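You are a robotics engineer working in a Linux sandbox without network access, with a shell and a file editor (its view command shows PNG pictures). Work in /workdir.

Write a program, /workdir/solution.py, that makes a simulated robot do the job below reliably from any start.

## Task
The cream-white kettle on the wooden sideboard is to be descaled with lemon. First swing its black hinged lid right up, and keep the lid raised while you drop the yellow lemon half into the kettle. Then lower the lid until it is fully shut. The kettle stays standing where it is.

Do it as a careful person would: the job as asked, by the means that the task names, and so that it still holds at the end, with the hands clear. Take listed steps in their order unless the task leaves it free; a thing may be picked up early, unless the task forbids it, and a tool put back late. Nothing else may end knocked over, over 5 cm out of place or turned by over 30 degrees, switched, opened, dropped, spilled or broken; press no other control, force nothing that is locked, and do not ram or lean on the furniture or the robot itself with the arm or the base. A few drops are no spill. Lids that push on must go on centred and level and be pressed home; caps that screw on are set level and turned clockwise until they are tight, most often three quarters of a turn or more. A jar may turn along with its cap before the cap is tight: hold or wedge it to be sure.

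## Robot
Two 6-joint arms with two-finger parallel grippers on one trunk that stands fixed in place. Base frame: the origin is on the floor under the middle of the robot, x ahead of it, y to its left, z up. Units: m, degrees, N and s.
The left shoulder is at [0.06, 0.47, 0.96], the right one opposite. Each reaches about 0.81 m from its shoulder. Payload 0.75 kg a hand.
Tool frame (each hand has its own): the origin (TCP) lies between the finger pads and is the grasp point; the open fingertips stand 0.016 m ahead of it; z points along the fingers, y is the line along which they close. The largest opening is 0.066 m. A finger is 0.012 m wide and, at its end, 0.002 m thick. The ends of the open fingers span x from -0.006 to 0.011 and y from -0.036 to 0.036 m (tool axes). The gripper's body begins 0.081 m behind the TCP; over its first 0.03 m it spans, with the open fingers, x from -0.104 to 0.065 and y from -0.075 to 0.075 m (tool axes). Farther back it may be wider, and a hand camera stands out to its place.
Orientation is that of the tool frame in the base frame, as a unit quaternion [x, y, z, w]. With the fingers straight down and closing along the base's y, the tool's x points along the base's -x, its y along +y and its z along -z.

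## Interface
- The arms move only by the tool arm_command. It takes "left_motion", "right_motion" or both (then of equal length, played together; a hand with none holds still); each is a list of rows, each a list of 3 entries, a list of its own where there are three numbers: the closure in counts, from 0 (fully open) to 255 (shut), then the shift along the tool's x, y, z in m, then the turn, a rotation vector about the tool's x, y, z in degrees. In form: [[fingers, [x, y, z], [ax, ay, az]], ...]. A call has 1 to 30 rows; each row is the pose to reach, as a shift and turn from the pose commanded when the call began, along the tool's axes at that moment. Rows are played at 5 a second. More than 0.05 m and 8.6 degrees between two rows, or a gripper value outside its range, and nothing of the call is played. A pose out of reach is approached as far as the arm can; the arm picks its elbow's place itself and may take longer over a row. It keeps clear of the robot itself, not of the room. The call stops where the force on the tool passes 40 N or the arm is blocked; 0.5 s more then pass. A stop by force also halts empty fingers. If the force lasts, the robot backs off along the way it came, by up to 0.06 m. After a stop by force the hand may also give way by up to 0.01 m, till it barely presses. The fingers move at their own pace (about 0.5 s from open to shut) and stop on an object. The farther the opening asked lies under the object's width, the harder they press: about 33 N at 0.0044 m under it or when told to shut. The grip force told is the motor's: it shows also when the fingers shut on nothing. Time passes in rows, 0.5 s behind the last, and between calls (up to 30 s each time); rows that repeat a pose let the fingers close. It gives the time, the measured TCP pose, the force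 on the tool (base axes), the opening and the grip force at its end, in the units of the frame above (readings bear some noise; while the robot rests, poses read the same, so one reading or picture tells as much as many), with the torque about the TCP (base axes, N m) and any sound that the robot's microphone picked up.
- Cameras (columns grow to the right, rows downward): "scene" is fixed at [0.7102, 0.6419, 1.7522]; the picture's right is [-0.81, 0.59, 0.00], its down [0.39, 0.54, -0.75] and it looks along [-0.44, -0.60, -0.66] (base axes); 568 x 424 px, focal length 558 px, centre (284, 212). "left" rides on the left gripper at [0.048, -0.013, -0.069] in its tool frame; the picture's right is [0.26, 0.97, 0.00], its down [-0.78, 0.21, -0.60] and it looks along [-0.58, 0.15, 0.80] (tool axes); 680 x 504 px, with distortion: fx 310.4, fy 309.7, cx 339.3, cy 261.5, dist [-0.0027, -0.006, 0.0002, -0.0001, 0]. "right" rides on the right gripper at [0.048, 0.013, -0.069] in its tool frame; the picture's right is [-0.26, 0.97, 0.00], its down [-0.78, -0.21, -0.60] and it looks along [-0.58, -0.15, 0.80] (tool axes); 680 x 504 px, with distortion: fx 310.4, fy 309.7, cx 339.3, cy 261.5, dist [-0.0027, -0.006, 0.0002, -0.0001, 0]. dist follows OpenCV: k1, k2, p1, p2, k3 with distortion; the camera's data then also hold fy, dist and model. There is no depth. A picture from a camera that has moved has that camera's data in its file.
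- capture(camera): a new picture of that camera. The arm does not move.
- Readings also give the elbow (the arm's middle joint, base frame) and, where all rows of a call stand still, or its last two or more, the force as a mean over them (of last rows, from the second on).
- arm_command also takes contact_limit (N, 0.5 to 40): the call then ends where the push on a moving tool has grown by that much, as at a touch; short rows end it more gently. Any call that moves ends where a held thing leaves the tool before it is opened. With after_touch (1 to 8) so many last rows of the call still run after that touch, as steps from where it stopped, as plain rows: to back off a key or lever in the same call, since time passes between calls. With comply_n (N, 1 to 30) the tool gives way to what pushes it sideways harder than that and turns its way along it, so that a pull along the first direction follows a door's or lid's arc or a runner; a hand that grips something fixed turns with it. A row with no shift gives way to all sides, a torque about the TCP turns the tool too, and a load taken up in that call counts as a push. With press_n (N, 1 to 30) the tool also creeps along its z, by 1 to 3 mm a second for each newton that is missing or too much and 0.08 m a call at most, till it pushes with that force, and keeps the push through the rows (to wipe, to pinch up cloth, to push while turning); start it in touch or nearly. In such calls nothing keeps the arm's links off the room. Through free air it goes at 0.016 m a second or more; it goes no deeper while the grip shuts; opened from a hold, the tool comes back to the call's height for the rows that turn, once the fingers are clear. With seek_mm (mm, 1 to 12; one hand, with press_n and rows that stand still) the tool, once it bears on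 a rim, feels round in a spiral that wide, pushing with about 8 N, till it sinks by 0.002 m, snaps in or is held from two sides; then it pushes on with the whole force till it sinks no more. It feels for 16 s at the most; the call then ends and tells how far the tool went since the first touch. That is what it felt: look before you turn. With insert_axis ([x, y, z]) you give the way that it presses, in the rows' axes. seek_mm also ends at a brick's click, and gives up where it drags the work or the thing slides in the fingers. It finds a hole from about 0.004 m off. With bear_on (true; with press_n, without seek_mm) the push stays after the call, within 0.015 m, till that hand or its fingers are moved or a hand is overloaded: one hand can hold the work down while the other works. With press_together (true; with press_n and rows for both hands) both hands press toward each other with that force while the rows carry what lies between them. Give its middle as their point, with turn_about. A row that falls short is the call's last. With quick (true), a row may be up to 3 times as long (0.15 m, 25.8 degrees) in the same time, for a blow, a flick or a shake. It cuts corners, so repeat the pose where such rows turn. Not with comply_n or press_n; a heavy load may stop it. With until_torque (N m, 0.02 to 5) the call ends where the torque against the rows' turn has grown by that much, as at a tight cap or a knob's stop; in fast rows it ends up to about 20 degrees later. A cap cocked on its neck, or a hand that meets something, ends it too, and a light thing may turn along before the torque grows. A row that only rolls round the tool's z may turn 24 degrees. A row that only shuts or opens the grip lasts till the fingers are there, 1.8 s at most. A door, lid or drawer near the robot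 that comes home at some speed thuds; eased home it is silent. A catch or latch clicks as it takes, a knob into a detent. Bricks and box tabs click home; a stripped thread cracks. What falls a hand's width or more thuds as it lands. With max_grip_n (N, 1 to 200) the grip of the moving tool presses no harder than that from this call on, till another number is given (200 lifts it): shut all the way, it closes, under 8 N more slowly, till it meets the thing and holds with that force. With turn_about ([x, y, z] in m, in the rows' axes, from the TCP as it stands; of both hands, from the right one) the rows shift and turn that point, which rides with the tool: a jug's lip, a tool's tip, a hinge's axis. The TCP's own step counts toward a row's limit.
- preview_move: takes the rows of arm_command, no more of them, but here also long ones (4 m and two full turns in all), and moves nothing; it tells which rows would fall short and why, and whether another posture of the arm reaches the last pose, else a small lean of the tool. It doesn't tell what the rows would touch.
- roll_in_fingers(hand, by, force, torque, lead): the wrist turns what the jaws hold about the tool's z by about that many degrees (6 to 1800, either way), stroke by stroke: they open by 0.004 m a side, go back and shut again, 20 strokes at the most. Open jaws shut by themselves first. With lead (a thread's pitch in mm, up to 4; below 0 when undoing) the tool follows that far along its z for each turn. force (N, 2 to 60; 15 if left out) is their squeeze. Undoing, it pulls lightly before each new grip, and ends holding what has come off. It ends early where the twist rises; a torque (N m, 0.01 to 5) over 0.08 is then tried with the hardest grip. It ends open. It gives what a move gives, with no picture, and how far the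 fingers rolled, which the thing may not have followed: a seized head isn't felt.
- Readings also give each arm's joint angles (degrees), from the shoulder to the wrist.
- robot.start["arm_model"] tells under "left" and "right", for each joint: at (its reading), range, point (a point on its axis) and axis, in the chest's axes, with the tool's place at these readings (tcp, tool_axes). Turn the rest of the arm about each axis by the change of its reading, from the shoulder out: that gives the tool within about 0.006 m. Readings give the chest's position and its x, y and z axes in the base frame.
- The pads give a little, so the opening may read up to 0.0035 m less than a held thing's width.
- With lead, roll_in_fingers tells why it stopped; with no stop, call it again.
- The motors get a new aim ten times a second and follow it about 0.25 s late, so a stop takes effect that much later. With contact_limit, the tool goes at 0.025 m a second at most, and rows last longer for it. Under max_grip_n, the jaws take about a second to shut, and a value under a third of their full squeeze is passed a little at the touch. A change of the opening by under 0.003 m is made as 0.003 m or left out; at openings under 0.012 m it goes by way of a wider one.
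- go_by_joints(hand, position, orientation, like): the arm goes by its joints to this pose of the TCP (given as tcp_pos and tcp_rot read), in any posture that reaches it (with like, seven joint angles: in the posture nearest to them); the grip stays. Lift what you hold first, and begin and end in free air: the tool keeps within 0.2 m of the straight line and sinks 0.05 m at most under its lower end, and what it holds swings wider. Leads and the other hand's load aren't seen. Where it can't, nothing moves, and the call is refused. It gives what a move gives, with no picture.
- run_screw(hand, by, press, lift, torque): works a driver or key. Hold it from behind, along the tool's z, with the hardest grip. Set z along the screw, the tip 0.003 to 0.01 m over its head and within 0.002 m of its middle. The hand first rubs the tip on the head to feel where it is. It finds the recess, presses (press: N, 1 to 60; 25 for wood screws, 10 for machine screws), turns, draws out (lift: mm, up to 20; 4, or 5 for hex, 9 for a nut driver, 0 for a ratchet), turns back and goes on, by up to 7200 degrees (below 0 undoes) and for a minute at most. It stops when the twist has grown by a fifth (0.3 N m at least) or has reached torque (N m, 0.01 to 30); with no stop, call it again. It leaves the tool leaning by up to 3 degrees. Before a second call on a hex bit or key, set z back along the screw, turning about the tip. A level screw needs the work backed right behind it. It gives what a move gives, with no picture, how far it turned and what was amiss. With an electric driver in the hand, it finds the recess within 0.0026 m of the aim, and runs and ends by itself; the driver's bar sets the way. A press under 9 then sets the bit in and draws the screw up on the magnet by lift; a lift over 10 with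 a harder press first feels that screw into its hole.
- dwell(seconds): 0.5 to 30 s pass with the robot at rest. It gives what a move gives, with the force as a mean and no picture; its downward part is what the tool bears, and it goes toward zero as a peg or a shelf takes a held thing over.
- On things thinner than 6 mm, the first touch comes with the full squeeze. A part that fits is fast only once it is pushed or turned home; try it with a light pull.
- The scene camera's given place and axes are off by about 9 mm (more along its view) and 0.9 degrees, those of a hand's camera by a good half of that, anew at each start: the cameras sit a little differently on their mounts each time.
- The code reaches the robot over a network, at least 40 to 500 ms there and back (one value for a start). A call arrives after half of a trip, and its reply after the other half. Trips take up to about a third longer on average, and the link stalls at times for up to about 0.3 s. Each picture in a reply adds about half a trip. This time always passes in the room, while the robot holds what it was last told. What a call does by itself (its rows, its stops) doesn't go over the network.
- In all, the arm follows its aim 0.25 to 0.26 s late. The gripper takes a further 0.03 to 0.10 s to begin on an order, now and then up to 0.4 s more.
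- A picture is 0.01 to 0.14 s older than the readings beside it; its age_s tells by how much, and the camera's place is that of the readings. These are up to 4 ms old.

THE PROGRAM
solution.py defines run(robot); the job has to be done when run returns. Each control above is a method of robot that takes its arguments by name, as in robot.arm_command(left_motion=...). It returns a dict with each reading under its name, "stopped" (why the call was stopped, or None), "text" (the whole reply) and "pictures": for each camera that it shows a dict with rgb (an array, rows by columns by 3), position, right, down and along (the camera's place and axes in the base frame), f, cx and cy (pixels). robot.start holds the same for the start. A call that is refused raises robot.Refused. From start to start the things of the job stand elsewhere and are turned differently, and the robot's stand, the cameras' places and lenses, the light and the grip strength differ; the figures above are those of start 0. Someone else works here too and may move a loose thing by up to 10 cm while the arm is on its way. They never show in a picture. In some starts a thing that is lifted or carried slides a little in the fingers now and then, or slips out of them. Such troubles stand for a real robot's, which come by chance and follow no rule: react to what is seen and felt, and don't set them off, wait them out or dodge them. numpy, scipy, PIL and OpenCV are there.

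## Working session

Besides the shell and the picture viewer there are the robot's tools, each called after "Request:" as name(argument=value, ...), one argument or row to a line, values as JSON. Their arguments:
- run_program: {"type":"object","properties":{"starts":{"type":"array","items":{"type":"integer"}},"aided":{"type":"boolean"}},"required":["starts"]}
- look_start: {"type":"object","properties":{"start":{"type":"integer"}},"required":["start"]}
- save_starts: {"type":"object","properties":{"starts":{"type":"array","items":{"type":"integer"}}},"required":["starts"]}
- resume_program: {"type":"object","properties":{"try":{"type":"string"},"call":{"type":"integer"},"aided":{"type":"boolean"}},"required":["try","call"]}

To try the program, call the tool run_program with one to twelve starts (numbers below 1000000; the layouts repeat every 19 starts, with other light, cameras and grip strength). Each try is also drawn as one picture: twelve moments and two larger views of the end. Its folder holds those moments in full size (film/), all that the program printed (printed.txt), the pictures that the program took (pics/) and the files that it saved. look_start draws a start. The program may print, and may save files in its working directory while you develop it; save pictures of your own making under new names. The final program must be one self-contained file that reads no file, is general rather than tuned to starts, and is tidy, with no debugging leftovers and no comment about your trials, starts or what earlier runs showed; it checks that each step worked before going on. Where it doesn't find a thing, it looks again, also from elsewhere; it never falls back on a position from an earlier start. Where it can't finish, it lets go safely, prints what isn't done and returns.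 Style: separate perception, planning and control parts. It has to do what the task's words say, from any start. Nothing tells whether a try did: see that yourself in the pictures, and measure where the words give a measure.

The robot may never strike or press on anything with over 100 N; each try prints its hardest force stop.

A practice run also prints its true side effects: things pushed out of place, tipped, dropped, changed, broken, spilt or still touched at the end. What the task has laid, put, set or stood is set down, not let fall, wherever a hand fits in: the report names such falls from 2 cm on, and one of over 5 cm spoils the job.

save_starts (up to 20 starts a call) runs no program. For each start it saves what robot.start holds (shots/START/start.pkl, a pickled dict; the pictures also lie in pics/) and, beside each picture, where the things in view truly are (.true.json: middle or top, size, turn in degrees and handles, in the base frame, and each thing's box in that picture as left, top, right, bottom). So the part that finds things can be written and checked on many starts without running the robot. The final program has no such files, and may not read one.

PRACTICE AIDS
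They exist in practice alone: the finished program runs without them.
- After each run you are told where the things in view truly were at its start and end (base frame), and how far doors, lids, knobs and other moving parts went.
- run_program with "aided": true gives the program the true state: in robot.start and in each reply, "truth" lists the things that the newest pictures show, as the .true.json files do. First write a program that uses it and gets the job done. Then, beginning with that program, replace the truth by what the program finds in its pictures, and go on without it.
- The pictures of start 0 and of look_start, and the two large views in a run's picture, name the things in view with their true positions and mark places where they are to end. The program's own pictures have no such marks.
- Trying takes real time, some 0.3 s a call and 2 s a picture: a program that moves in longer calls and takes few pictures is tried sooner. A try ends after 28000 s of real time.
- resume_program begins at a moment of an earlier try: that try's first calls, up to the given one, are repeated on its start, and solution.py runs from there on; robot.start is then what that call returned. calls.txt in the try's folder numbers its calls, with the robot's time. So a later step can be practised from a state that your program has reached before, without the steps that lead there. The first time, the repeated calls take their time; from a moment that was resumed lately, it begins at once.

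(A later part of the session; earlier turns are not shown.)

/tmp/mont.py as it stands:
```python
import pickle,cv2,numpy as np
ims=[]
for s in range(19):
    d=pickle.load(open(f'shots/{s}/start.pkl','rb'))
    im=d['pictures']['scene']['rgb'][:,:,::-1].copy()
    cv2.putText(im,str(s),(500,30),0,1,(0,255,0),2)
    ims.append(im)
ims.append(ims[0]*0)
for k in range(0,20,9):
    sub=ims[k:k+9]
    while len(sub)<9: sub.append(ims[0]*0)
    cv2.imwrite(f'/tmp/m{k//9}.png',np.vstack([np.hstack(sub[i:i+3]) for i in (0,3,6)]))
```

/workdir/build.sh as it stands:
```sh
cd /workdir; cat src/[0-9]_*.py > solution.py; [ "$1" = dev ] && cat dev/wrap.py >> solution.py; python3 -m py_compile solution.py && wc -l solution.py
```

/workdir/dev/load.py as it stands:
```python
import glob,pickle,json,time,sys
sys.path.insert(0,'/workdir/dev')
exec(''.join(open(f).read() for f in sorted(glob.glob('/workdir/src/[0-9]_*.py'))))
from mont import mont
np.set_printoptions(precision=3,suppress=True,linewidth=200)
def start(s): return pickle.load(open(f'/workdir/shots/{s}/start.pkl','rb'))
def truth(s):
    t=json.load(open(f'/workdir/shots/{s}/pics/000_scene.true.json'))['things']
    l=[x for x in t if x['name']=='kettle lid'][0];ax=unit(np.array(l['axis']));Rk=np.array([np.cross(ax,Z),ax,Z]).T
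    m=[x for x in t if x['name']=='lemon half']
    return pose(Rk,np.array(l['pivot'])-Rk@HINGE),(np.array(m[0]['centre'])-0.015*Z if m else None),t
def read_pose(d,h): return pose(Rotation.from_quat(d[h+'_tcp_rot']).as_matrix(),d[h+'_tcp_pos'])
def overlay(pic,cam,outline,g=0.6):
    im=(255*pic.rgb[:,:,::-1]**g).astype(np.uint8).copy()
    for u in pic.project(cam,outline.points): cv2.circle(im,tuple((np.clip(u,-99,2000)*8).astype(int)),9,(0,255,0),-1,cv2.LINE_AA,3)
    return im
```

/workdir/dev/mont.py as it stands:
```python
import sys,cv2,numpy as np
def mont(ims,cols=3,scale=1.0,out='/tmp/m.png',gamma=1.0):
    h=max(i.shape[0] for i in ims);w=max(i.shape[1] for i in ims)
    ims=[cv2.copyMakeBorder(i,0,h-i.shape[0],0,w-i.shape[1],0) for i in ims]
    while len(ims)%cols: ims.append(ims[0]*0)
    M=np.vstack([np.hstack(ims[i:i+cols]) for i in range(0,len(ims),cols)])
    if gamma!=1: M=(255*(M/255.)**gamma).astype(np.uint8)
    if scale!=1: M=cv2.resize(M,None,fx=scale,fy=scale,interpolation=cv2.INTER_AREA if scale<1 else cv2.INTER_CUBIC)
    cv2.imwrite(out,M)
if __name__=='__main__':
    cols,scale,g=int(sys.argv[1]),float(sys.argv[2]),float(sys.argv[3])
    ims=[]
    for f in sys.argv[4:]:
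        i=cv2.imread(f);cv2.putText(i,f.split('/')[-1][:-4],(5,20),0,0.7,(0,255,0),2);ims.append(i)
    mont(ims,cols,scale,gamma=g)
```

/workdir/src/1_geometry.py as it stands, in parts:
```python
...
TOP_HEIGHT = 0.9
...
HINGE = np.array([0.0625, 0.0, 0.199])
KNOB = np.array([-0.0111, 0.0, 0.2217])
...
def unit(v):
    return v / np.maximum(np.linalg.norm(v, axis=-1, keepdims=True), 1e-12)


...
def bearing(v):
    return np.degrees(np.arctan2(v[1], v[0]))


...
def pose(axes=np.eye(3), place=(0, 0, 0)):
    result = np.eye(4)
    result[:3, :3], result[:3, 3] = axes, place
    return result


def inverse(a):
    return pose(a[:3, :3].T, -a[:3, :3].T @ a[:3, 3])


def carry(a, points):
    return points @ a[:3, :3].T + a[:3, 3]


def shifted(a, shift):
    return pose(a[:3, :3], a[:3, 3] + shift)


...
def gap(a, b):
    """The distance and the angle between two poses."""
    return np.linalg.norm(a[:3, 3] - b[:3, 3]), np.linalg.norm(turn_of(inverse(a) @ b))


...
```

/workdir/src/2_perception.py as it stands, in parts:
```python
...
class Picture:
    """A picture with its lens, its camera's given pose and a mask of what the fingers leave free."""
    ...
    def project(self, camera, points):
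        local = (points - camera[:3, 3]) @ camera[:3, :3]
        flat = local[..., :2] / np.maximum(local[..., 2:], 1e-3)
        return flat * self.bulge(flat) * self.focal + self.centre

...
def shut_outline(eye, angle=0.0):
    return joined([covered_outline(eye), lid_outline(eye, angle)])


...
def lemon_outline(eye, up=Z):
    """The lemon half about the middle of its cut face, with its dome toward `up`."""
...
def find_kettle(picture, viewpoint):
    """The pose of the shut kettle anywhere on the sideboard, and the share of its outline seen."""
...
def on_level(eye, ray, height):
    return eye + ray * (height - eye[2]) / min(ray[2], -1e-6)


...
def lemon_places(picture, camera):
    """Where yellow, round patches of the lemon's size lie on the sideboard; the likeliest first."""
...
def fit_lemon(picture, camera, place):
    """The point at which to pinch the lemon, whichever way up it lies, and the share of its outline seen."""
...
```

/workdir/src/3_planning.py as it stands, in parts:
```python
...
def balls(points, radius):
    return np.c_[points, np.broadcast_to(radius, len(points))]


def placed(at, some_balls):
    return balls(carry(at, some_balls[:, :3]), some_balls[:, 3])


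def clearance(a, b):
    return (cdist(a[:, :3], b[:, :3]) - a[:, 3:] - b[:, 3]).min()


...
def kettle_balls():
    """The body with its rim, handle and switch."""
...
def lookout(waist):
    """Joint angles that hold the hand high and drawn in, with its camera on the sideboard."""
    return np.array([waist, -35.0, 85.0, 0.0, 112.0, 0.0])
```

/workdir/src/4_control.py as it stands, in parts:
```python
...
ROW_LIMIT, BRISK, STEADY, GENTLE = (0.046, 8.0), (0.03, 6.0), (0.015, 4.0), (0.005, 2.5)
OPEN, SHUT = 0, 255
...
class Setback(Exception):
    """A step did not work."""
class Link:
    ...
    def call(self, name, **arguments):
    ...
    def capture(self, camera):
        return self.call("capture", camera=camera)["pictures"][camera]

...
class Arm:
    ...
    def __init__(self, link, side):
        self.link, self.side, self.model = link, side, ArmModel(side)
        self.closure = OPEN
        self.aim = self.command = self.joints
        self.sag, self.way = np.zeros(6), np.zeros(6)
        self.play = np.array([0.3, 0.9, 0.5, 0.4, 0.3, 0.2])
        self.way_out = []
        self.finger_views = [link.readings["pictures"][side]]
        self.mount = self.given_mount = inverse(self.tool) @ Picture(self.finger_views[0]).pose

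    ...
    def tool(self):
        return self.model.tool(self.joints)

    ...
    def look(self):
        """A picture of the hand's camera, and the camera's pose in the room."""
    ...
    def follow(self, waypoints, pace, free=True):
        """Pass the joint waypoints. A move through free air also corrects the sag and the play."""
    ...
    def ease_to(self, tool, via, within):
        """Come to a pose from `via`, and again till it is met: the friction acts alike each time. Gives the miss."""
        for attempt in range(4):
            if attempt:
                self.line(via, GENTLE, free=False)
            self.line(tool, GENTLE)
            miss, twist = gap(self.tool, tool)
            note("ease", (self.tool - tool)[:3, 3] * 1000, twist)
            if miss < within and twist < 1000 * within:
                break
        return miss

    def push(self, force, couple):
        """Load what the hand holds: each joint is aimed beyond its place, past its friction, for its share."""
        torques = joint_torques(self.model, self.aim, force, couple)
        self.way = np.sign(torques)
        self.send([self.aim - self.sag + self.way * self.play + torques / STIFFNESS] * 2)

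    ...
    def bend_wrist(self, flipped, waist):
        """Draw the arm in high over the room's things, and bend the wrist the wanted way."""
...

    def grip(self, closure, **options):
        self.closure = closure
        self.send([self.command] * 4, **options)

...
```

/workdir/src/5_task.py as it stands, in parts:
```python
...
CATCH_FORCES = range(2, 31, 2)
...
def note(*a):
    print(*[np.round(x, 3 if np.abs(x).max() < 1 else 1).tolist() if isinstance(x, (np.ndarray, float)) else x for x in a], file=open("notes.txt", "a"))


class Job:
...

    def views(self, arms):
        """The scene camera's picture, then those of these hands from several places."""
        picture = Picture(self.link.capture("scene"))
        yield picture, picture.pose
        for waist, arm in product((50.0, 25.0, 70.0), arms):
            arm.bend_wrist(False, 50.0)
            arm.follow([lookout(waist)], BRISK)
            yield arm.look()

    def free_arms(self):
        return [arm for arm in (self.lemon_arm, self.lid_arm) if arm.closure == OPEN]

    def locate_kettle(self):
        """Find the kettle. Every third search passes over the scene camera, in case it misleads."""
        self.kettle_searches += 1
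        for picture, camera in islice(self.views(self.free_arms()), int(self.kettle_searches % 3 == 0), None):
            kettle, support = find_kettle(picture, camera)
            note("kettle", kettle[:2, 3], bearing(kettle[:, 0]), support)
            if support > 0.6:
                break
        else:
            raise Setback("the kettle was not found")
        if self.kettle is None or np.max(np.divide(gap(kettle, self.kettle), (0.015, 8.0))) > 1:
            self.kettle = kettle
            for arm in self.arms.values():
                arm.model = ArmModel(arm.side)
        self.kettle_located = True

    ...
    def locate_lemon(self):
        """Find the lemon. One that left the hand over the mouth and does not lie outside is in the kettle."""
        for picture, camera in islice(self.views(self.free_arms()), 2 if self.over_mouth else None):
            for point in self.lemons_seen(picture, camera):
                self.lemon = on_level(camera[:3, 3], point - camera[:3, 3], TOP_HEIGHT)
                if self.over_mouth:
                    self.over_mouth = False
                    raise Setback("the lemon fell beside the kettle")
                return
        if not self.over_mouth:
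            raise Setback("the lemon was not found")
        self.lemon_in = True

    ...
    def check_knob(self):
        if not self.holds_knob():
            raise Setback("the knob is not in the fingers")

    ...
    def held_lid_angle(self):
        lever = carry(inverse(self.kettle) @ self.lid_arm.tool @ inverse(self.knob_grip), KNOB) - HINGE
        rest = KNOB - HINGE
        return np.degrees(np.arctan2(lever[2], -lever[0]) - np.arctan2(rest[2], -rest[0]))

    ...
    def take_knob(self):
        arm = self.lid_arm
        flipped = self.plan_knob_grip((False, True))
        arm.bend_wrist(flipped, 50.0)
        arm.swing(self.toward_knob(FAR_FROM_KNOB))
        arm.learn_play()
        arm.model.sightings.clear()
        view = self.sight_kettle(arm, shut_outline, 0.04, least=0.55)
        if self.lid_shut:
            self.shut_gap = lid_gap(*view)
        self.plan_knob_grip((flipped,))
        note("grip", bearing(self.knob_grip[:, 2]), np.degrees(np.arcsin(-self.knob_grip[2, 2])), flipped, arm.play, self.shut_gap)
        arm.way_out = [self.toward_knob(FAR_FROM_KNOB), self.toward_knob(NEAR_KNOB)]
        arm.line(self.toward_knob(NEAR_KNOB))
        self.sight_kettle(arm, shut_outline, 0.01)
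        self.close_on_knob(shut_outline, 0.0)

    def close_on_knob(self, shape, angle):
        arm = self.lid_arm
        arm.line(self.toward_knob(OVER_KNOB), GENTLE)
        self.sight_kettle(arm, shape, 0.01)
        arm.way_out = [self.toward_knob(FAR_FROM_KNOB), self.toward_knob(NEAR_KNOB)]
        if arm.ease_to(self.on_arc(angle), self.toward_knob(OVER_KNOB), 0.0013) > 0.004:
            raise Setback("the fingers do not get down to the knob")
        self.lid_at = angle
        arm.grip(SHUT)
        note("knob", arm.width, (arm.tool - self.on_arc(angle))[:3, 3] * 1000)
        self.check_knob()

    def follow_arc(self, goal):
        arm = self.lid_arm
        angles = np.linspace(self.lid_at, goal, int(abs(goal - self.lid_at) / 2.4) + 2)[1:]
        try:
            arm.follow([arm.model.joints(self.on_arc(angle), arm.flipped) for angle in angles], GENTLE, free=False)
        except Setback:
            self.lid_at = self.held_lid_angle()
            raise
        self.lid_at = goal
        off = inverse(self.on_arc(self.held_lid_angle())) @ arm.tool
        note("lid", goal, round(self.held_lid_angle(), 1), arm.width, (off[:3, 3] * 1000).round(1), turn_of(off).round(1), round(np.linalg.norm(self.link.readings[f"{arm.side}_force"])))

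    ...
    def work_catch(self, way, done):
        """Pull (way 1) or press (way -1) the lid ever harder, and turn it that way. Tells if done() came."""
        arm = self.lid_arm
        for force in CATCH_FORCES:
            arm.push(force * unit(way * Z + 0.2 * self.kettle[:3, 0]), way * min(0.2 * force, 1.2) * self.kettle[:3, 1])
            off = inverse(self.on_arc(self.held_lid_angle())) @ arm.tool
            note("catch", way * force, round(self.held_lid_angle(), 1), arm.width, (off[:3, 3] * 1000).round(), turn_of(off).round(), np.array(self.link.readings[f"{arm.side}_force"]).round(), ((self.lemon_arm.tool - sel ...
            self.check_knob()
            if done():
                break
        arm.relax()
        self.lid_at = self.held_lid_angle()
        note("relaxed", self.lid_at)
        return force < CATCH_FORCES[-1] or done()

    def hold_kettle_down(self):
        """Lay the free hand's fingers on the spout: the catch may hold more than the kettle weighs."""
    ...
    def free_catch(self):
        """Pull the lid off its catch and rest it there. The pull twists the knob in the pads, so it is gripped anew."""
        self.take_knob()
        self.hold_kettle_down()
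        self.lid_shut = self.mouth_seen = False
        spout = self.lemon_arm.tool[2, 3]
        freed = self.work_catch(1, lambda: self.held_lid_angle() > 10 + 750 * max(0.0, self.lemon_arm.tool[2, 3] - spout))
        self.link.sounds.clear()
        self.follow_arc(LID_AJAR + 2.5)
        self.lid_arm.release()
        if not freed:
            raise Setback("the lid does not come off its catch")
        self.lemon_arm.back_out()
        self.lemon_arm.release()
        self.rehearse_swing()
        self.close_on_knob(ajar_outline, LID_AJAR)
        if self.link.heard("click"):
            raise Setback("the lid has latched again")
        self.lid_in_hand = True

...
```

Request:
run_program(
  starts=[6,5],
)

```text
start 6: the program ran to its end; ended at 219 s after 112 calls; force stops 0; side effects: none; picture: runs/019_start6/film.png
truly, at the start (base frame, m): kettle lid middle [0.457, 0.004, 1.099], turned to -0.0 degrees (shut 0.0, open 82.0); lemon half middle [0.436, 0.308, 0.915], turned -28.0 degrees; kettle middle [0.456, -0.024, 0.998], turned -92.0 degrees; tea cup middle [0.4, 0.432, 0.944], turned 5.0 degrees; capsule knob middle [0.51, -0.46, 1.02], turned to -0.0 degrees (shut 0.0, open 360.0); tea cup middle [0.4, 0.552, 0.944], turned 0.0 degrees; toy capsule middle [0.563, -0.451, 1.182], turned -1.0 degrees; toy capsule middle [0.562, -0.514, 1.182], turned 2.0 degrees; toy capsule middle [0.562, -0.39, 1.182], turned 0.0 degrees; toy capsule middle [0.562, -0.327, 1.182], turned 7.0 degrees; tea cup middle [0.51, 0.482, 0.944], turned 0.0 degrees; beer ticket key middle [0.436, -0.755, 1.17], slid to -0.0 (shut 0.0, open 0.004); toy capsule middle [0.62, -0.45, 1.182], turned -3.0 degrees; toy capsule middle [0.62, -0.39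, 1.182], turned -4.0 degrees; brass token middle [0.38, -0.26, 0.905], turned -160.0 degrees; green tea bottle cap middle [0.64, 0.52, 1.111], turned -90.0 degrees
truly, at the end (base frame, m): kettle lid middle [0.459, -0.002, 1.099], turned to -0.0 degrees (shut 0.0, open 82.0); kettle middle [0.456, -0.03, 0.998], turned -95.0 degrees; ramen ticket key middle [0.436, -0.755, 1.37], slid to -0.0 (shut 0.0, open 0.004); tea cup middle [0.4, 0.432, 0.944], turned 5.0 degrees; toy capsule middle [0.562, -0.514, 1.182], turned 2.0 degrees; toy capsule middle [0.563, -0.451, 1.182], turned -1.0 degrees; toy capsule middle [0.562, -0.39, 1.182], turned 0.0 degrees; tea cup middle [0.4, 0.552, 0.944], turned 0.0 degrees; toy capsule middle [0.562, -0.327, 1.182], turned 7.0 degrees; toy capsule middle [0.621, -0.513, 1.182], turned 3.0 degrees; toy capsule middle [0.62, -0.45, 1.182], turned -3.0 degrees
truly, parts that move: kettle lid turns from 0 (shut) to 82 (open) degrees: -0 at the start, -0 to 82 on the way, -0 at the end; capsule knob turns from 0 (shut) to 360 (open) degrees: -0 at the start, -0 to -0 on the way, -0 at the end; beer ticket key slides from 0 (shut) to 4 (open) mm: -0 at the start, -0 to -0 on the way, -0 at the end; kettle switch turns from 0 (shut) to 14 (open) degrees: -0 at the start, -0 to -0 on the way, 0 at the end; guest stick drawer slides from 0 (shut) to 320 (open) mm: 0 at the start, 0 to 0 on the way, 0 at the end; candle drawer slides from 0 (shut) to 320 (open) mm: 0 at the start, 0 to 0 on the way, 0 at the end; ramen ticket key slides from 0 (shut) to 4 (open) mm: -0 at the start, -0 to -0 on the way, -0 at the end

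start 5: the program ran to its end; ended at 198 s after 108 calls; force stops 0; side effects: none; picture: runs/019_start5/film.png
truly, at the start (base frame, m): kettle lid middle [0.436, 0.006, 1.099], turned to -0.0 degrees (shut 0.0, open 82.0); lemon half middle [0.39, 0.203, 0.915], turned 133.0 degrees; kettle middle [0.434, -0.022, 0.998], turned -94.0 degrees; tea cup middle [0.4, 0.521, 0.944], turned 0.0 degrees; tea cup middle [0.4, 0.401, 0.944], turned 5.0 degrees; capsule knob middle [0.51, -0.51, 1.02], turned to -0.0 degrees (shut 0.0, open 360.0); toy capsule middle [0.562, -0.44, 1.182], turned 0.0 degrees; toy capsule middle [0.563, -0.501, 1.182], turned -1.0 degrees; toy capsule middle [0.562, -0.377, 1.182], turned 7.0 degrees; toy capsule middle [0.562, -0.564, 1.182], turned 2.0 degrees; tea cup middle [0.51, 0.451, 0.944], turned 0.0 degrees; brass token middle [0.38, -0.31, 0.905], turned -160.0 degrees; toy capsule middle [0.62, -0.5, 1.182], turned -3.0 degrees; toy capsule middle [0.62, -0.44, 1.182], turned -4.0 degrees; brass token middle [0.38, -0.27, 0.905], turned 73.0 degrees; token tray middle [0.38, -0.27, 0.906], turned 0.0 degrees
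truly, at the end (base frame, m): kettle lid middle [0.439, 0.002, 1.099], turned to -0.0 degrees (shut 0.0, open 82.0); kettle middle [0.438, -0.026, 0.998], turned -93.0 degrees; ramen ticket key middle [0.436, -0.805, 1.37], slid to -0.0 (shut 0.0, open 0.004); tea cup middle [0.4, 0.401, 0.944], turned 5.0 degrees; toy capsule middle [0.563, -0.501, 1.182], turned -1.0 degrees; toy capsule middle [0.562, -0.44, 1.182], turned 0.0 degrees; toy capsule middle [0.562, -0.564, 1.182], turned 2.0 degrees; edamame ticket key middle [0.436, -0.805, 1.27], slid to -0.0 (shut 0.0, open 0.004); toy capsule middle [0.562, -0.377, 1.182], turned 7.0 degrees; tea cup middle [0.4, 0.521, 0.944], turned 0.0 degrees; toy capsule middle [0.62, -0.5, 1.182], turned -3.0 degrees; toy capsule middle [0.62, -0.44, 1.182], turned -4.0 degrees; toy capsule middle [0.621, -0.563, 1.182], turned 3.0 degrees
truly, parts that move: kettle lid turns from 0 (shut) to 82 (open) degrees: -0 at the start, -0 to 80.1 on the way, -0 at the end; capsule knob turns from 0 (shut) to 360 (open) degrees: -0 at the start, -0 to -0 on the way, -0 at the end; kettle switch turns from 0 (shut) to 14 (open) degrees: -0 at the start, -0 to -0 on the way, 0 at the end; candle drawer slides from 0 (shut) to 320 (open) mm: 0 at the start, 0 to 0 on the way, 0 at the end; guest stick drawer slides from 0 (shut) to 320 (open) mm: 0 at the start, 0 to 0 on the way, 0 at the end; ramen ticket key slides from 0 (shut) to 4 (open) mm: -0 at the start, -0 to -0 on the way, -0 at the end; edamame ticket key slides from 0 (shut) to 4 (open) mm: -0 at the start, -0 to -0 on the way, -0 at the end
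```

View /workdir/runs/018_start6/pics/165_scene.png

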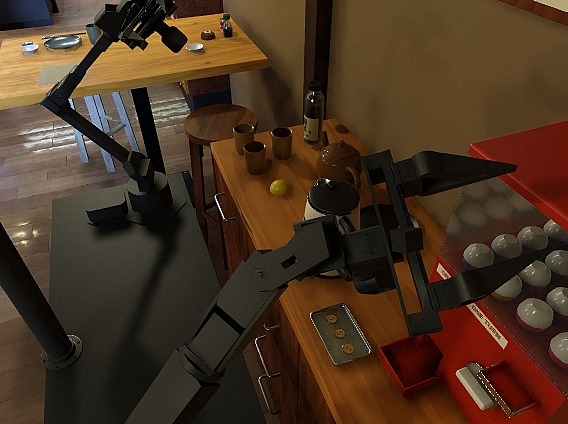

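```bash
cd /workdir && ls runs | tail -4; grep -h "catch\|relaxed\|SETB\|spout\|^lid\|ajar" runs/019_start6/notes.txt; echo; grep -h "catch\|relaxed\|SETB\|spout\|^lid\|ajar" runs/019_start5/notes.txt; grep -n "def push" -A12 src/4_control.py
```

```text
018_start5
018_start6
019_start5
019_start6
spout [0.144, 0.821, 0.643]
catch 2 -1.0 0.023 [0.0, -1.0, 0.0] [-0.0, 0.0, 2.0] [3.0, 7.0, -5.0] [-0.0, 0.0, -0.0]
catch 4 -0.4 0.023 [0.0, -1.0, 0.0] [-0.0, 0.0, 4.0] [6.0, 19.0, -4.0] [-1.0, -1.0, 0.0]
catch 6 -0.3 0.023 [0.0, -0.0, 1.0] [-0.0, 0.0, 6.0] [-2.0, 1.0, -12.0] [-1.0, -1.0, 0.0]
catch 8 -0.1 0.022 [0.0, -1.0, 1.0] [-0.0, 0.0, 7.0] [1.0, 5.0, -13.0] [-1.0, -1.0, 0.0]
catch 10 0.3 0.022 [0.0, -1.0, 1.0] [-0.0, -0.0, 7.0] [6.0, 21.0, -9.0] [-1.0, -0.0, -0.0]
catch 12 0.3 0.022 [0.0, -1.0, 1.0] [-0.0, -0.0, 7.0] [4.0, 14.0, -15.0] [-1.0, -0.0, -0.0]
catch 14 0.0 0.022 [0.0, -0.0, 1.0] [-0.0, -0.0, 8.0] [12.0, 33.0, -8.0] [-1.0, -0.0, -0.0]
catch 16 0.9 0.022 [0.0, -0.0, 1.0] [-0.0, -0.0, 7.0] [1.0, 4.0, -20.0] [-1.0, -0.0, -0.0]
catch 18 0.6 0.022 [0.0, -0.0, 1.0] [-0.0, -0.0, 8.0] [1.0, 4.0, -20.0] [-1.0, -0.0, 1.0]
catch 20 19.0 0.022 [2.0, -4.0, 3.0] [-4.0, -0.0, -9.0] [-2.0, -2.0, -15.0] [1.0, 2.0, -0.0]
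relaxed 19.8
lid 5.4 12.3 0.022 [1.0, -1.7, 1.7] [-1.1, 0.4, -7.6] 14
lid 22.7 22.0 0.022 [0.5, -0.0, 2.1] [0.2, 0.2, 0.3] 22
lid 42.4 42.1 0.022 [0.5, -0.4, 1.4] [0.1, 0.1, 0.3] 23
lid 62.2 63.3 0.022 [0.9, -1.6, 1.6] [-0.5, 0.1, -0.8] 21
lid 82.0 83.7 0.022 [1.5, -2.0, 3.4] [-0.5, 0.1, -1.5] 19
lid 62.2 65.9 0.022 [1.1, -1.2, 2.8] [-1.3, 0.0, -3.8] 15
lid 42.4 45.1 0.022 [0.3, 2.7, 4.1] [-1.2, -0.2, -3.0] 21
lid 22.7 24.4 0.022 [-0.4, 4.3, 3.3] [-0.9, -0.4, -1.6] 18
lid 2.9 3.9 0.022 [-0.5, 5.1, 3.8] [-1.2, -0.7, -0.0] 16
catch -2 3.2 0.021 [-1.0, 5.0, 4.0] [-1.0, -0.0, -1.0] [3.0, 3.0, 7.0] 
catch -4 2.6 0.021 [-1.0, 5.0, 4.0] [-1.0, -0.0, -3.0] [2.0, 1.0, 8.0] 
catch -6 2.1 0.021 [-1.0, 6.0, 5.0] [-1.0, -0.0, -5.0] [-0.0, 0.0, 10.0] 
catch -8 1.8 0.021 [-1.0, 6.0, 4.0] [-1.0, 0.0, -6.0] [4.0, 9.0, 14.0] 
catch -10 0.9 0.021 [-1.0, 6.0, 4.0] [-1.0, 0.0, -6.0] [2.0, 3.0, 14.0] 
catch -12 0.3 0.021 [-1.0, 6.0, 5.0] [-0.0, 1.0, -6.0] [6.0, 15.0, 17.0] 
relaxed 0.366
ajar -0.25 ['thud', 'click']

spout [-1.3, -0.7, -2.5]
catch 2 -0.5 0.022 [0.0, -1.0, 0.0] [-0.0, 0.0, 2.0] [3.0, 19.0, 0.0] [0.0, -0.0, 0.0]
catch 4 0.5 0.022 [1.0, -1.0, 1.0] [-0.0, -0.0, 4.0] [3.0, 22.0, -2.0] [0.0, -0.0, -0.0]
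catch 6 1.0 0.022 [1.0, -1.0, 1.0] [-0.0, -0.0, 6.0] [0.0, 8.0, -9.0] [1.0, 1.0, -0.0]
catch 8 0.8 0.022 [1.0, -1.0, 1.0] [-0.0, -0.0, 6.0] [-0.0, 5.0, -12.0] [1.0, -0.0, 0.0]
catch 10 0.6 0.022 [1.0, -1.0, 1.0] [0.0, -0.0, 7.0] [2.0, 13.0, -12.0] [1.0, -0.0, 0.0]
catch 12 0.3 0.022 [0.0, -1.0, 1.0] [0.0, -0.0, 7.0] [4.0, 16.0, -12.0] [1.0, -0.0, 0.0]
catch 14 1.1 0.022 [0.0, -1.0, 1.0] [-0.0, -0.0, 7.0] [-0.0, 5.0, -18.0] [0.0, -0.0, 1.0]
catch 16 0.9 0.022 [0.0, -1.0, 0.0] [-0.0, -0.0, 7.0] [4.0, 21.0, -15.0] [0.0, 0.0, 1.0]
catch 18 0.9 0.022 [0.0, -1.0, 0.0] [-0.0, -0.0, 7.0] [2.0, 19.0, -17.0] [0.0, 0.0, 1.0]
catch 20 1.0 0.022 [0.0, -1.0, 0.0] [-0.0, -0.0, 7.0] [-1.0, 1.0, -23.0] [0.0, 0.0, 1.0]
catch 22 25.1 0.021 [3.0, -6.0, 4.0] [-5.0, -1.0, -14.0] [-0.0, 9.0, -10.0] [2.0, 2.0, 1.0]
relaxed 23.8
lid 5.4 10.2 0.019 [0.9, -1.0, 2.2] [-0.6, 0.3, -5.2] 16
lid 22.7 22.0 0.022 [0.4, -0.6, 1.0] [0.2, 0.5, 0.5] 26
lid 42.4 42.6 0.022 [0.4, -0.7, 0.8] [0.4, 0.2, 0.1] 24
lid 62.2 62.0 0.022 [0.4, -0.3, 1.4] [0.1, 0.1, 0.1] 17
lid 82.0 81.8 0.022 [0.5, -0.8, 1.1] [0.2, 0.1, 0.2] 18
lid 62.2 64.0 0.022 [0.9, -1.7, 1.3] [-0.3, 0.3, -2.9] 20
lid 42.4 44.6 0.021 [0.5, -0.1, 2.0] [-0.5, 0.6, -3.2] 20
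lid 22.7 24.5 0.021 [0.4, 0.4, 2.1] [-0.4, 0.4, -2.6] 21
lid 2.9 5.2 0.021 [0.4, 0.6, 2.3] [-0.8, 0.2, -2.0] 19
catch -2 5.1 0.021 [0.0, 1.0, 3.0] [-1.0, 1.0, -4.0] [2.0, 1.0, 6.0] 
catch -4 5.5 0.021 [1.0, 0.0, 3.0] [-1.0, 1.0, -6.0] [0.0, -4.0, 7.0] 
catch -6 5.9 0.021 [1.0, 0.0, 3.0] [-1.0, 1.0, -9.0] [4.0, 9.0, 13.0] 
catch -8 5.6 0.021 [1.0, 0.0, 3.0] [-1.0, 1.0, -9.0] [6.0, 16.0, 16.0] 
catch -10 5.1 0.021 [1.0, -0.0, 2.0] [-1.0, 1.0, -9.0] [7.0, 14.0, 18.0] 
catch -12 3.5 0.021 [0.0, 1.0, 2.0] [-1.0, 1.0, -8.0] [9.0, 22.0, 21.0] 
relaxed 3.5
ajar 0.0 ['thud', 'click']
151:    def push(self, force, couple):
152-        """Load what the hand holds: each joint is aimed beyond its place, past its friction, for its share."""
153-        torques = joint_torques(self.model, self.aim, force, couple)
154-        self.way = np.sign(torques)
155-        self.send([self.aim - self.sag + self.way * self.play + torques / STIFFNESS] * 2)
156-
157-    def relax(self):
158-        """Stay where the hand has got to, without load."""
159-        self.aim = self.joints
160-        self.push(np.zeros(3), np.zeros(3))
161-
162-    def learn_play(self):
163-        """Rock every joint a little, upward and back."""
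```

```bash
cd /workdir && python3 - <<'E'
import glob,pickle
for f in sorted(glob.glob('runs/01[5-9]_*/log.pkl')):
    log=pickle.load(open(f,'rb'))
    print(f.split('/')[1],len(log),[(i,r['heard']) for i,(n,k,r) in enumerate(log) if r.get('heard')])
E
python3 dev/ct.py 019_start5 28 50
```

```text
015_start1 107 [(87, 'thud'), (100, 'click')]
016_start19 144 [(122, 'thud'), (137, 'click')]
016_start22 104 [(80, 'thud'), (96, 'click')]
016_start26 98 [(80, 'thud'), (91, 'click')]
016_start36 108 [(86, 'thud'), (100, 'click')]
017_start11 154 [(132, 'thud'), (147, 'click')]
017_start19 132 [(79, 'thud'), (99, 'click')]
017_start2 156 [(134, 'thud'), (149, 'click')]
017_start4 103 [(82, 'thud'), (96, 'click')]
017_start5 304 [(280, 'thud'), (296, 'click')]
017_start6 164 [(140, 'thud'), (156, 'click')]
017_start8 97 [(78, 'thud'), (90, 'click')]
017_start9 118 [(95, 'thud'), (111, 'click')]
018_start11 104 [(83, 'thud'), (97, 'click')]
018_start19 107 [(85, 'thud'), (100, 'click')]
018_start2 111 [(91, 'thud'), (104, 'click')]
018_start5 157 [(131, 'thud'), (149, 'click')]
018_start6 163 []
019_start5 109 [(85, 'thud'), (101, 'click')]
019_start6 113 [(89, 'thud'), (105, 'click')]
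28 [ 69.6  32.5  61.6 -79.5  65.8 -90.7] d [-0.4 -3.1  0.3 -0.1 -1.0  1.4] tau [-5.1 -3.2  1.0  0.2  3.3  0.2] F [ 3.4 19.2  0.4] 0.0224 
29 [ 69.5  32.3  61.6 -79.3  65.4 -88.1] d [-0.3 -3.3  0.0 -0.4 -0.6  0.9] tau [-6.3 -4.9  0.3 -0.3  3.9  0.2] F [ 3.3 22.1 -1.7] 0.0224 
30 [ 69.5  32.2  61.7 -79.4  65.3 -85.5] d [-0.4 -3.5 -0.3 -0.4 -0.5  0.5] tau [-3.1 -6.8 -3.1 -1.4  1.7  0.2] F [ 0.1  8.2 -9.2] 0.0224 
31 [ 69.5  32.2  61.7 -79.3  65.3 -85.5] d [-0.4 -3.8 -0.5 -0.7 -0.1  0.5] tau [-2.5 -8.1 -4.4 -2.0  1.4  0.2] F [ -0.2   5.3 -12.4] 0.0224 
32 [ 69.5  32.2  61.7 -79.2  65.3 -85.4] d [-0.4 -4.0 -0.7 -1.0 -0.0  0.4] tau [-3.8 -9.3 -3.9 -1.9  2.7  0.1] F [  2.4  12.8 -12.3] 0.0221 
33 [ 69.5  32.2  61.7 -79.1  65.3 -85.1] d [-0.5 -4.3 -0.9 -1.3  0.0  0.1] tau [-4.2 -9.6 -3.6 -1.7  3.1  0.1] F [  3.5  15.7 -11.9] 0.0221 
34 [ 69.5  32.1  61.7 -79.1  65.3 -85.0] d [-0.5 -4.5 -1.1 -1.4  0.1 -0.0] tau [ -2.1 -11.2  -6.5  -2.9   1.0   0.1] F [ -0.4   4.9 -17.9] 0.0221 
35 [ 69.5  32.1  61.7 -79.0  65.3 -85.0] d [-0.6 -4.7 -1.3 -1.7  0.1 -0.0] tau [ -5.6 -12.1  -4.4  -2.4   3.9   0.1] F [  4.2  21.1 -14.6] 0.0221 
36 [ 69.5  32.1  61.7 -79.0  65.3 -84.9] d [-0.6 -5.0 -1.4 -1.9  0.2 -0.1] tau [ -5.7 -13.2  -5.5  -2.9   3.4   0.0] F [  2.5  19.1 -17.2] 0.0221 
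37 [ 69.5  32.1  61.7 -79.0  65.4 -84.6] d [-0.7 -5.3 -1.6 -2.1  0.1 -0.4] tau [ -1.5 -13.8  -8.7  -4.6   0.8  -0.2] F [ -1.1   1.2 -23.4] 0.0221 
38 [ 69.0  29.7  61.2 -80.3  65.9 -84.6] d [-0.2 -3.1 -1.3 -0.9 -0.4 -0.4] tau [-3.4 -7.4 -3.4 -2.2  1.6 -0.2] F [ -0.2   9.3 -10.0] 0.0211 
39 [ 69.1  29.7  61.7 -80.6  66.0 -85.0] d [-0.2 -1.4 -0.3  0.4 -0.5  0.6] tau [-2.7 -0.4  0.8  0.6  1.7  0.3] F [0.5 7.0 1.6] 0.0211 
40 [ 69.1  30.1  64.2 -81.5  63.6 -86.8] d [ 0.3 -0.1 -0.3  1.0  0.3  0.3] tau [ 5.0  2.0 -1.2 -0.3 -2.7  0.0] F [ -1.1 -15.6  -1.0] 0.0194 
41 [ 69.1  30.1  64.2 -81.5  63.6 -86.9] d [ 0.3 -0.1 -0.3  1.0  0.3  0.4] tau [ 0.4  0.1 -0.5 -0.2 -0.5 -0.0] F [-1.4 -3.1 -0.9] 0.0656 
46 [ 69.3  30.0  63.7 -79.3  62.3 -94.5] d [ 0.1 -2.6 -0.9  0.8 -0.3 -0.4] tau [ 0.3 -4.9 -3.3 -1.3 -0.3  0.0] F [ 0.1  0.0 -8.3] 0.0656 
48 [ 66.9  22.7  68.9 -76.3  51.8 -99.2] d [-0.2 -2.4 -0.1  1.0 -0.2 -0.7] tau [-4.1 -2.7  2.5  0.7  3.5  0.0] F [ 7.5 21.5  3.4] 0.0656 
49 [ 67.3  20.9  76.2 -89.4  57.3 -46.2] d [-0.4 -2.5  0.4  0.1 -0.6  0.4] tau [-4.1 -2.5  2.5  0.9  3.3 -0.1] F [ 6.8 20.4  3.4] 0.0656 
```

```bash
cd /workdir && python3 - <<'E'
p='src/5_task.py'
s=open(p).read()
def rep(a,b):
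    global s
    assert s.count(a)==1,(a,s.count(a))
    s=s.replace(a,b)
rep('''            arm.push(force * unit(way * Z + 0.2 * self.kettle[:3, 0]), way * min(0.2 * force, 1.2) * self.kettle[:3, 1])
''','''            with suppress(Setback):  # The joints' friction alone can stop a call.
                arm.push(force * unit(way * Z + 0.2 * toward_hinge), way * min(0.2 * force, 1.2) * hinge_axis)
''')
rep('''        arm = self.lid_arm
        for force in CATCH_FORCES:''','''        arm, (toward_hinge, hinge_axis) = self.lid_arm, self.kettle[:3, :2].T
        for force in CATCH_FORCES:''')
rep('''        self.lid_at = self.held_lid_angle()
        note("relaxed", self.lid_at)
        return force < CATCH_FORCES[-1] or done()
''','''        self.lid_at = self.held_lid_angle()
        note("relaxed", self.lid_at)
        return came
''')
rep('''            self.check_knob()
            if done():
                break
''','''            self.check_knob()
            came = done()
            if came:
                break
''')
rep('''        self.take_knob()
        self.hold_kettle_down()
        self.lid_shut = self.mouth_seen = False
        spout = self.lemon_arm.tool[2, 3]
        freed = self.work_catch(1, lambda: self.held_lid_angle() > 10 + 750 * max(0.0, self.lemon_arm.tool[2, 3] - spout))
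''','''        def lid_has_risen():
            kettle_lift = max(0.0, self.lemon_arm.tool[2, 3] - spout_height)
            return self.held_lid_angle() - np.degrees(kettle_lift / np.linalg.norm(KNOB - HINGE)) > 12

        self.take_knob()
        self.hold_kettle_down()
        self.lid_shut = self.mouth_seen = False
        spout_height = self.lemon_arm.tool[2, 3]
        freed = self.work_catch(1, lid_has_risen)
''')
rep('''        """Find the kettle. Every third search passes over the scene camera, in case it misleads."""
        self.kettle_searches += 1
        for picture, camera in islice(self.views(self.free_arms()), int(self.kettle_searches % 3 == 0), None):
            kettle, support = find_kettle(picture, camera)
            note("kettle", kettle[:2, 3], bearing(kettle[:, 0]), support)
            if support > 0.6:
                break
        else:
            raise Setback("the kettle was not found")
''','''        """Find the kettle. Every third search passes over the scene camera, in case it misleads."""
        self.kettle_searches += 1
        found = []
        for view in islice(self.views(), int(self.kettle_searches % 3 == 0), None):
            found.append(find_kettle(*view))
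            note("kettle", found[-1][0][:2, 3], bearing(found[-1][0][:, 0]), found[-1][1])
            kettle, support = max(found, key=lambda find: find[1])
            if support > 0.75 - 0.03 * len(found):
                break
        else:
            raise Setback("the kettle was not found")
''')
rep('''    def views(self, arms):
        """The scene camera's picture, then those of these hands from several places."""
        picture = Picture(self.link.capture("scene"))
        yield picture, picture.pose
        for waist, arm in product((50.0, 25.0, 70.0), arms):
            arm.bend_wrist(False, 50.0)
            arm.follow([lookout(waist)], BRISK)
            yield arm.look()

    def free_arms(self):
        return [arm for arm in (self.lemon_arm, self.lid_arm) if arm.closure == OPEN]
''','''    def views(self):
        """The scene camera's picture, then those of the free hands from several places."""
        arms = [arm for arm in (self.lemon_arm, self.lid_arm) if arm.closure == OPEN]
        for arm in arms:
            arm.go_home()
        picture = Picture(self.link.capture("scene"))
        yield picture, picture.pose
        for waist, arm in product((50.0, 25.0, 70.0), arms):
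            arm.follow([lookout(waist)], BRISK)
            yield arm.look()
''')
rep("islice(self.views(self.free_arms()), 2 if","islice(self.views(), 2 if")
open(p,'w').write(s)
p='src/4_control.py'
s=open(p).read()
rep("        self.aim = self.command = self.joints\n        self.sag,","        self.home = self.aim = self.command = self.joints\n        self.sag,")
rep('''        for attempt in range(4):''','''        for attempt in range(6):''')
rep("if miss < within and twist < 1000 * within:","if max(miss, twist / 1000) < within * (1 + 0.25 * attempt):")
rep('''    def grip(self, closure''','''    def go_home(self):
        """Return to the pose of the start, where the arm is out of the scene camera's view."""
        if np.abs(self.joints - self.home).max() > 5:
            self.bend_wrist(False, 25.0)
            self.follow([lookout(25.0), self.home], BRISK)

    def grip(self, closure''')
open(p,'w').write(s)
E
sh build.sh dev; grep -h "^kettle" runs/01*/notes.txt | awk '{print $NF}' | sort | tr '\n' ' '
```

```text
1541 solution.py
0.56 0.595 0.63 0.68 0.682 0.694 0.694 0.713 0.739 0.739 0.739 0.748 0.754 0.763 0.786 0.786 0.786 0.791 0.842 0.858 0.861 0.864 0.868 0.87 0.87 0.873 0.875 0.875 0.875 0.876 0.884 0.91 0.924 0.927 0.96 
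```

Request:
save_starts(
  starts=[200,201,202,203,204,205,206,207,208,209,210,211,212,213,214,215,216,217,218],
)

```text
shots/200: start.pkl, pics/000_scene.true.json, pics/000_right.true.json, pics/000_left.true.json
shots/201: start.pkl, pics/000_scene.true.json, pics/000_right.true.json, pics/000_left.true.json
shots/202: start.pkl, pics/000_scene.true.json, pics/000_right.true.json, pics/000_left.true.json
shots/203: start.pkl, pics/000_scene.true.json, pics/000_right.true.json, pics/000_left.true.json
shots/204: start.pkl, pics/000_scene.true.json, pics/000_right.true.json, pics/000_left.true.json
shots/205: start.pkl, pics/000_scene.true.json, pics/000_right.true.json, pics/000_left.true.json
shots/206: start.pkl, pics/000_scene.true.json, pics/000_right.true.json, pics/000_left.true.json
shots/207: start.pkl, pics/000_scene.true.json, pics/000_right.true.json, pics/000_left.true.json
shots/208: start.pkl, pics/000_scene.true.json, pics/000_right.true.json, pics/000_left.true.json
shots/209: start.pkl, pics/000_scene.true.json, pics/000_right.true.json, pics/000_left.true.json
shots/210: start.pkl, pics/000_scene.true.json, pics/000_right.true.json, pics/000_left.true.json
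shots/211: start.pkl, pics/000_scene.true.json, pics/000_right.true.json, pics/000_left.true.json
shots/212: start.pkl, pics/000_scene.true.json, pics/000_right.true.json, pics/000_left.true.json
shots/213: start.pkl, pics/000_scene.true.json, pics/000_right.true.json, pics/000_left.true.json
shots/214: start.pkl, pics/000_scene.true.json, pics/000_right.true.json, pics/000_left.true.json
shots/215: start.pkl, pics/000_scene.true.json, pics/000_right.true.json, pics/000_left.true.json
shots/216: start.pkl, pics/000_scene.true.json, pics/000_right.true.json, pics/000_left.true.json
shots/217: start.pkl, pics/000_scene.true.json, pics/000_right.true.json, pics/000_left.true.json
shots/218: start.pkl, pics/000_scene.true.json, pics/000_right.true.json, pics/000_left.true.json
```

Request:
save_starts(
  starts=[219,220,221,222,223,224,225,226,227,228,229,230,231,232,233,234,235,236,237],
)

```text
shots/219: start.pkl, pics/000_scene.true.json, pics/000_right.true.json, pics/000_left.true.json
shots/220: start.pkl, pics/000_scene.true.json, pics/000_right.true.json, pics/000_left.true.json
shots/221: start.pkl, pics/000_scene.true.json, pics/000_right.true.json, pics/000_left.true.json
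shots/222: start.pkl, pics/000_scene.true.json, pics/000_right.true.json, pics/000_left.true.json
shots/223: start.pkl, pics/000_scene.true.json, pics/000_right.true.json, pics/000_left.true.json
shots/224: start.pkl, pics/000_scene.true.json, pics/000_right.true.json, pics/000_left.true.json
shots/225: start.pkl, pics/000_scene.true.json, pics/000_right.true.json, pics/000_left.true.json
shots/226: start.pkl, pics/000_scene.true.json, pics/000_right.true.json, pics/000_left.true.json
shots/227: start.pkl, pics/000_scene.true.json, pics/000_right.true.json, pics/000_left.true.json
shots/228: start.pkl, pics/000_scene.true.json, pics/000_right.true.json, pics/000_left.true.json
shots/229: start.pkl, pics/000_scene.true.json, pics/000_right.true.json, pics/000_left.true.json
shots/230: start.pkl, pics/000_scene.true.json, pics/000_right.true.json, pics/000_left.true.json
shots/231: start.pkl, pics/000_scene.true.json, pics/000_right.true.json, pics/000_left.true.json
shots/232: start.pkl, pics/000_scene.true.json, pics/000_right.true.json, pics/000_left.true.json
shots/233: start.pkl, pics/000_scene.true.json, pics/000_right.true.json, pics/000_left.true.json
shots/234: start.pkl, pics/000_scene.true.json, pics/000_right.true.json, pics/000_left.true.json
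shots/235: start.pkl, pics/000_scene.true.json, pics/000_right.true.json, pics/000_left.true.json
shots/236: start.pkl, pics/000_scene.true.json, pics/000_right.true.json, pics/000_left.true.json
shots/237: start.pkl, pics/000_scene.true.json, pics/000_right.true.json, pics/000_left.true.json
```

Request:
save_starts(
  starts=[238,239,240,241,242,243,244,245,246,247,248,249,250,251,252,253,254,255,256],
)

```text
shots/238: start.pkl, pics/000_scene.true.json, pics/000_right.true.json, pics/000_left.true.json
shots/239: start.pkl, pics/000_scene.true.json, pics/000_right.true.json, pics/000_left.true.json
shots/240: start.pkl, pics/000_scene.true.json, pics/000_right.true.json, pics/000_left.true.json
shots/241: start.pkl, pics/000_scene.true.json, pics/000_right.true.json, pics/000_left.true.json
shots/242: start.pkl, pics/000_scene.true.json, pics/000_right.true.json, pics/000_left.true.json
shots/243: start.pkl, pics/000_scene.true.json, pics/000_right.true.json, pics/000_left.true.json
shots/244: start.pkl, pics/000_scene.true.json, pics/000_right.true.json, pics/000_left.true.json
shots/245: start.pkl, pics/000_scene.true.json, pics/000_right.true.json, pics/000_left.true.json
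shots/246: start.pkl, pics/000_scene.true.json, pics/000_right.true.json, pics/000_left.true.json
shots/247: start.pkl, pics/000_scene.true.json, pics/000_right.true.json, pics/000_left.true.json
shots/248: start.pkl, pics/000_scene.true.json, pics/000_right.true.json, pics/000_left.true.json
shots/249: start.pkl, pics/000_scene.true.json, pics/000_right.true.json, pics/000_left.true.json
shots/250: start.pkl, pics/000_scene.true.json, pics/000_right.true.json, pics/000_left.true.json
shots/251: start.pkl, pics/000_scene.true.json, pics/000_right.true.json, pics/000_left.true.json
shots/252: start.pkl, pics/000_scene.true.json, pics/000_right.true.json, pics/000_left.true.json
shots/253: start.pkl, pics/000_scene.true.json, pics/000_right.true.json, pics/000_left.true.json
shots/254: start.pkl, pics/000_scene.true.json, pics/000_right.true.json, pics/000_left.true.json
shots/255: start.pkl, pics/000_scene.true.json, pics/000_right.true.json, pics/000_left.true.json
shots/256: start.pkl, pics/000_scene.true.json, pics/000_right.true.json, pics/000_left.true.json
```

```bash
cd /workdir && cat > dev/tk.py <<'E'
from load import *
import os
from multiprocessing import Pool
cv2.setNumThreads(1)
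def one(s):
    d=start(s);K,L,_=truth(s);pic=Picture(d['pictures']['scene'])
    k,sup=find_kettle(pic,pic.pose)
    eye,body=pic.pose[:3,3],placed(k,kettle_balls())
    fits=[fit_lemon(pic,pic.pose,p) for p in lemon_places(pic,pic.pose)[:4] if clearance(balls(np.linspace(eye,p,100),0.0),body)>-0.005]
    fits=sorted(fits,key=lambda f:-f[1])
    le=None
    if fits and L is not None: le=np.linalg.norm(on_level(eye,fits[0][0]-eye,TOP_HEIGHT)[:2]-L[:2])*1000
    return '%d(%d) k %.0f %.0f s%.2f | l %s %s'%(s,s%19,gap(k,K)[0]*1000,gap(k,K)[1],sup,'%.0f'%le if le is not None else None,' '.join('%.2f'%f[1] for f in fits))
if __name__=='__main__':
    S=sorted([int(x) for x in sys.argv[1:]] or range(200,257),key=lambda s:(s%19,s))
    with Pool(2) as p: R=p.map(one,S)
    for i in range(0,len(R),3): print('  ||  '.join(R[i:i+3]))
E
time OMP_NUM_THREADS=1 python3 dev/tk.py
```

```text
209(0) k 5 0 s0.90 | l 1 0.97  ||  228(0) k 13 0 s0.78 | l 9 0.97 0.00  ||  247(0) k 3 0 s0.76 | l 5 0.85
210(1) k 11 0 s0.87 | l 4 0.87  ||  229(1) k 22 0 s0.87 | l 33 1.00  ||  248(1) k 13 1 s0.86 | l 18 0.92
211(2) k 13 0 s0.70 | l 12 0.98  ||  230(2) k 12 0 s0.77 | l 16 0.92  ||  249(2) k 11 1 s0.68 | l 13 0.85
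212(3) k 35 2 s0.88 | l 31 0.89  ||  231(3) k 18 0 s0.92 | l 14 0.87  ||  250(3) k 23 1 s0.91 | l 24 1.00
213(4) k 31 1 s0.92 | l 33 0.90  ||  232(4) k 12 1 s0.80 | l 17 0.80  ||  251(4) k 13 1 s0.74 | l 21 0.97
214(5) k 3 2 s0.83 | l 7 0.83  ||  233(5) k 5 1 s0.82 | l 5 0.83  ||  252(5) k 9 0 s0.89 | l 14 0.82
215(6) k 1 0 s0.88 | l 5 0.97  ||  234(6) k 19 1 s0.89 | l 20 1.00  ||  253(6) k 16 0 s0.83 | l 15 0.46
216(7) k 10 14 s0.76 | l 14 0.97  ||  235(7) k 29 1 s0.82 | l 26 0.85 0.00  ||  254(7) k 18 8 s0.80 | l 21 0.83
217(8) k 17 0 s0.89 | l 13 0.93  ||  236(8) k 6 1 s0.80 | l 7 0.92  ||  255(8) k 9 2 s0.90 | l 4 0.72
218(9) k 19 0 s0.80 | l 16 0.87  ||  237(9) k 17 1 s0.76 | l 18 0.98  ||  256(9) k 8 0 s0.90 | l 9 0.63
200(10) k 24 1 s0.90 | l 23 0.95  ||  219(10) k 15 1 s0.88 | l 17 0.92  ||  238(10) k 7 1 s0.92 | l 11 0.73
201(11) k 21 0 s0.90 | l 19 1.00  ||  220(11) k 28 0 s0.85 | l 31 0.63  ||  239(11) k 20 1 s0.77 | l 29 0.89
202(12) k 8 0 s0.78 | l 21 0.64  ||  221(12) k 9 0 s0.93 | l 14 0.47  ||  240(12) k 7 0 s0.88 | l 12 0.98
203(13) k 6 1 s0.91 | l 6 0.98  ||  222(13) k 19 0 s0.79 | l 27 0.40  ||  241(13) k 1 0 s0.85 | l 11 0.74
204(14) k 23 1 s0.88 | l 31 1.00  ||  223(14) k 19 1 s0.88 | l 17 0.86  ||  242(14) k 14 1 s0.76 | l 9 0.93 0.00
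205(15) k 29 1 s0.88 | l 24 0.44  ||  224(15) k 7 1 s0.79 | l 12 0.80  ||  243(15) k 26 0 s0.81 | l 30 1.00
206(16) k 30 2 s0.89 | l 31 0.90  ||  225(16) k 18 0 s0.84 | l 9 0.92  ||  244(16) k 3 0 s0.85 | l 5 1.00
207(17) k 6 0 s0.92 | l 10 0.89  ||  226(17) k 9 0 s0.89 | l 11 0.80  ||  245(17) k 7 0 s0.90 | l 2 0.63
208(18) k 16 0 s0.88 | l 18 0.85  ||  227(18) k 13 1 s0.87 | l 18 0.63  ||  246(18) k 24 0 s0.87 | l 28 0.86
real	1m56.067s
user	3m23.452s
sys	0m1.134s
```

```bash
cd /workdir && cat > /tmp/v.py <<'E'
import sys;sys.path.insert(0,'/workdir/dev')
from load import *
ims=[]
for s in (216,254,235,253,221,222,205,202):
    d=start(s);K,L,_=truth(s);pic=Picture(d['pictures']['scene'])
    im=(255*pic.rgb[:,:,::-1]).astype(np.uint8)
    if s in (216,254,235):
        k,_=find_kettle(pic,pic.pose);c=inverse(k)@pic.pose
        u=pic.project(pic.pose,carry(K,0.1*Z)).astype(int);r=70
        cr=cv2.resize(im[u[1]-r:u[1]+r,u[0]-r:u[0]+r],(420,420),interpolation=cv2.INTER_CUBIC)
        for p in pic.project(c,shut_outline(c[:3,3]).points): cv2.circle(cr,tuple(((p-u+r+.5)*3).astype(int)),1,(0,255,0),-1)
    else:
        u=pic.project(pic.pose,L).astype(int);r=35
        cr=cv2.resize(im[u[1]-r:u[1]+r,u[0]-r:u[0]+r],(420,420),interpolation=cv2.INTER_CUBIC)
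        pt,sup=fit_lemon(pic,pic.pose,lemon_places(pic,pic.pose)[0]);c=shifted(pic.pose,-pt)
        for p in pic.project(c,lemon_outline(c[:3,3]).points): cv2.circle(cr,tuple(((p-u+r+.5)*6).astype(int)),1,(255,0,0),-1)
    cv2.putText(cr,str(s),(5,20),0,0.7,(0,255,0),2);ims.append(cr)
mont(ims,4,0.9)
E
python3 /tmp/v.py
```

```text
(no output)
```

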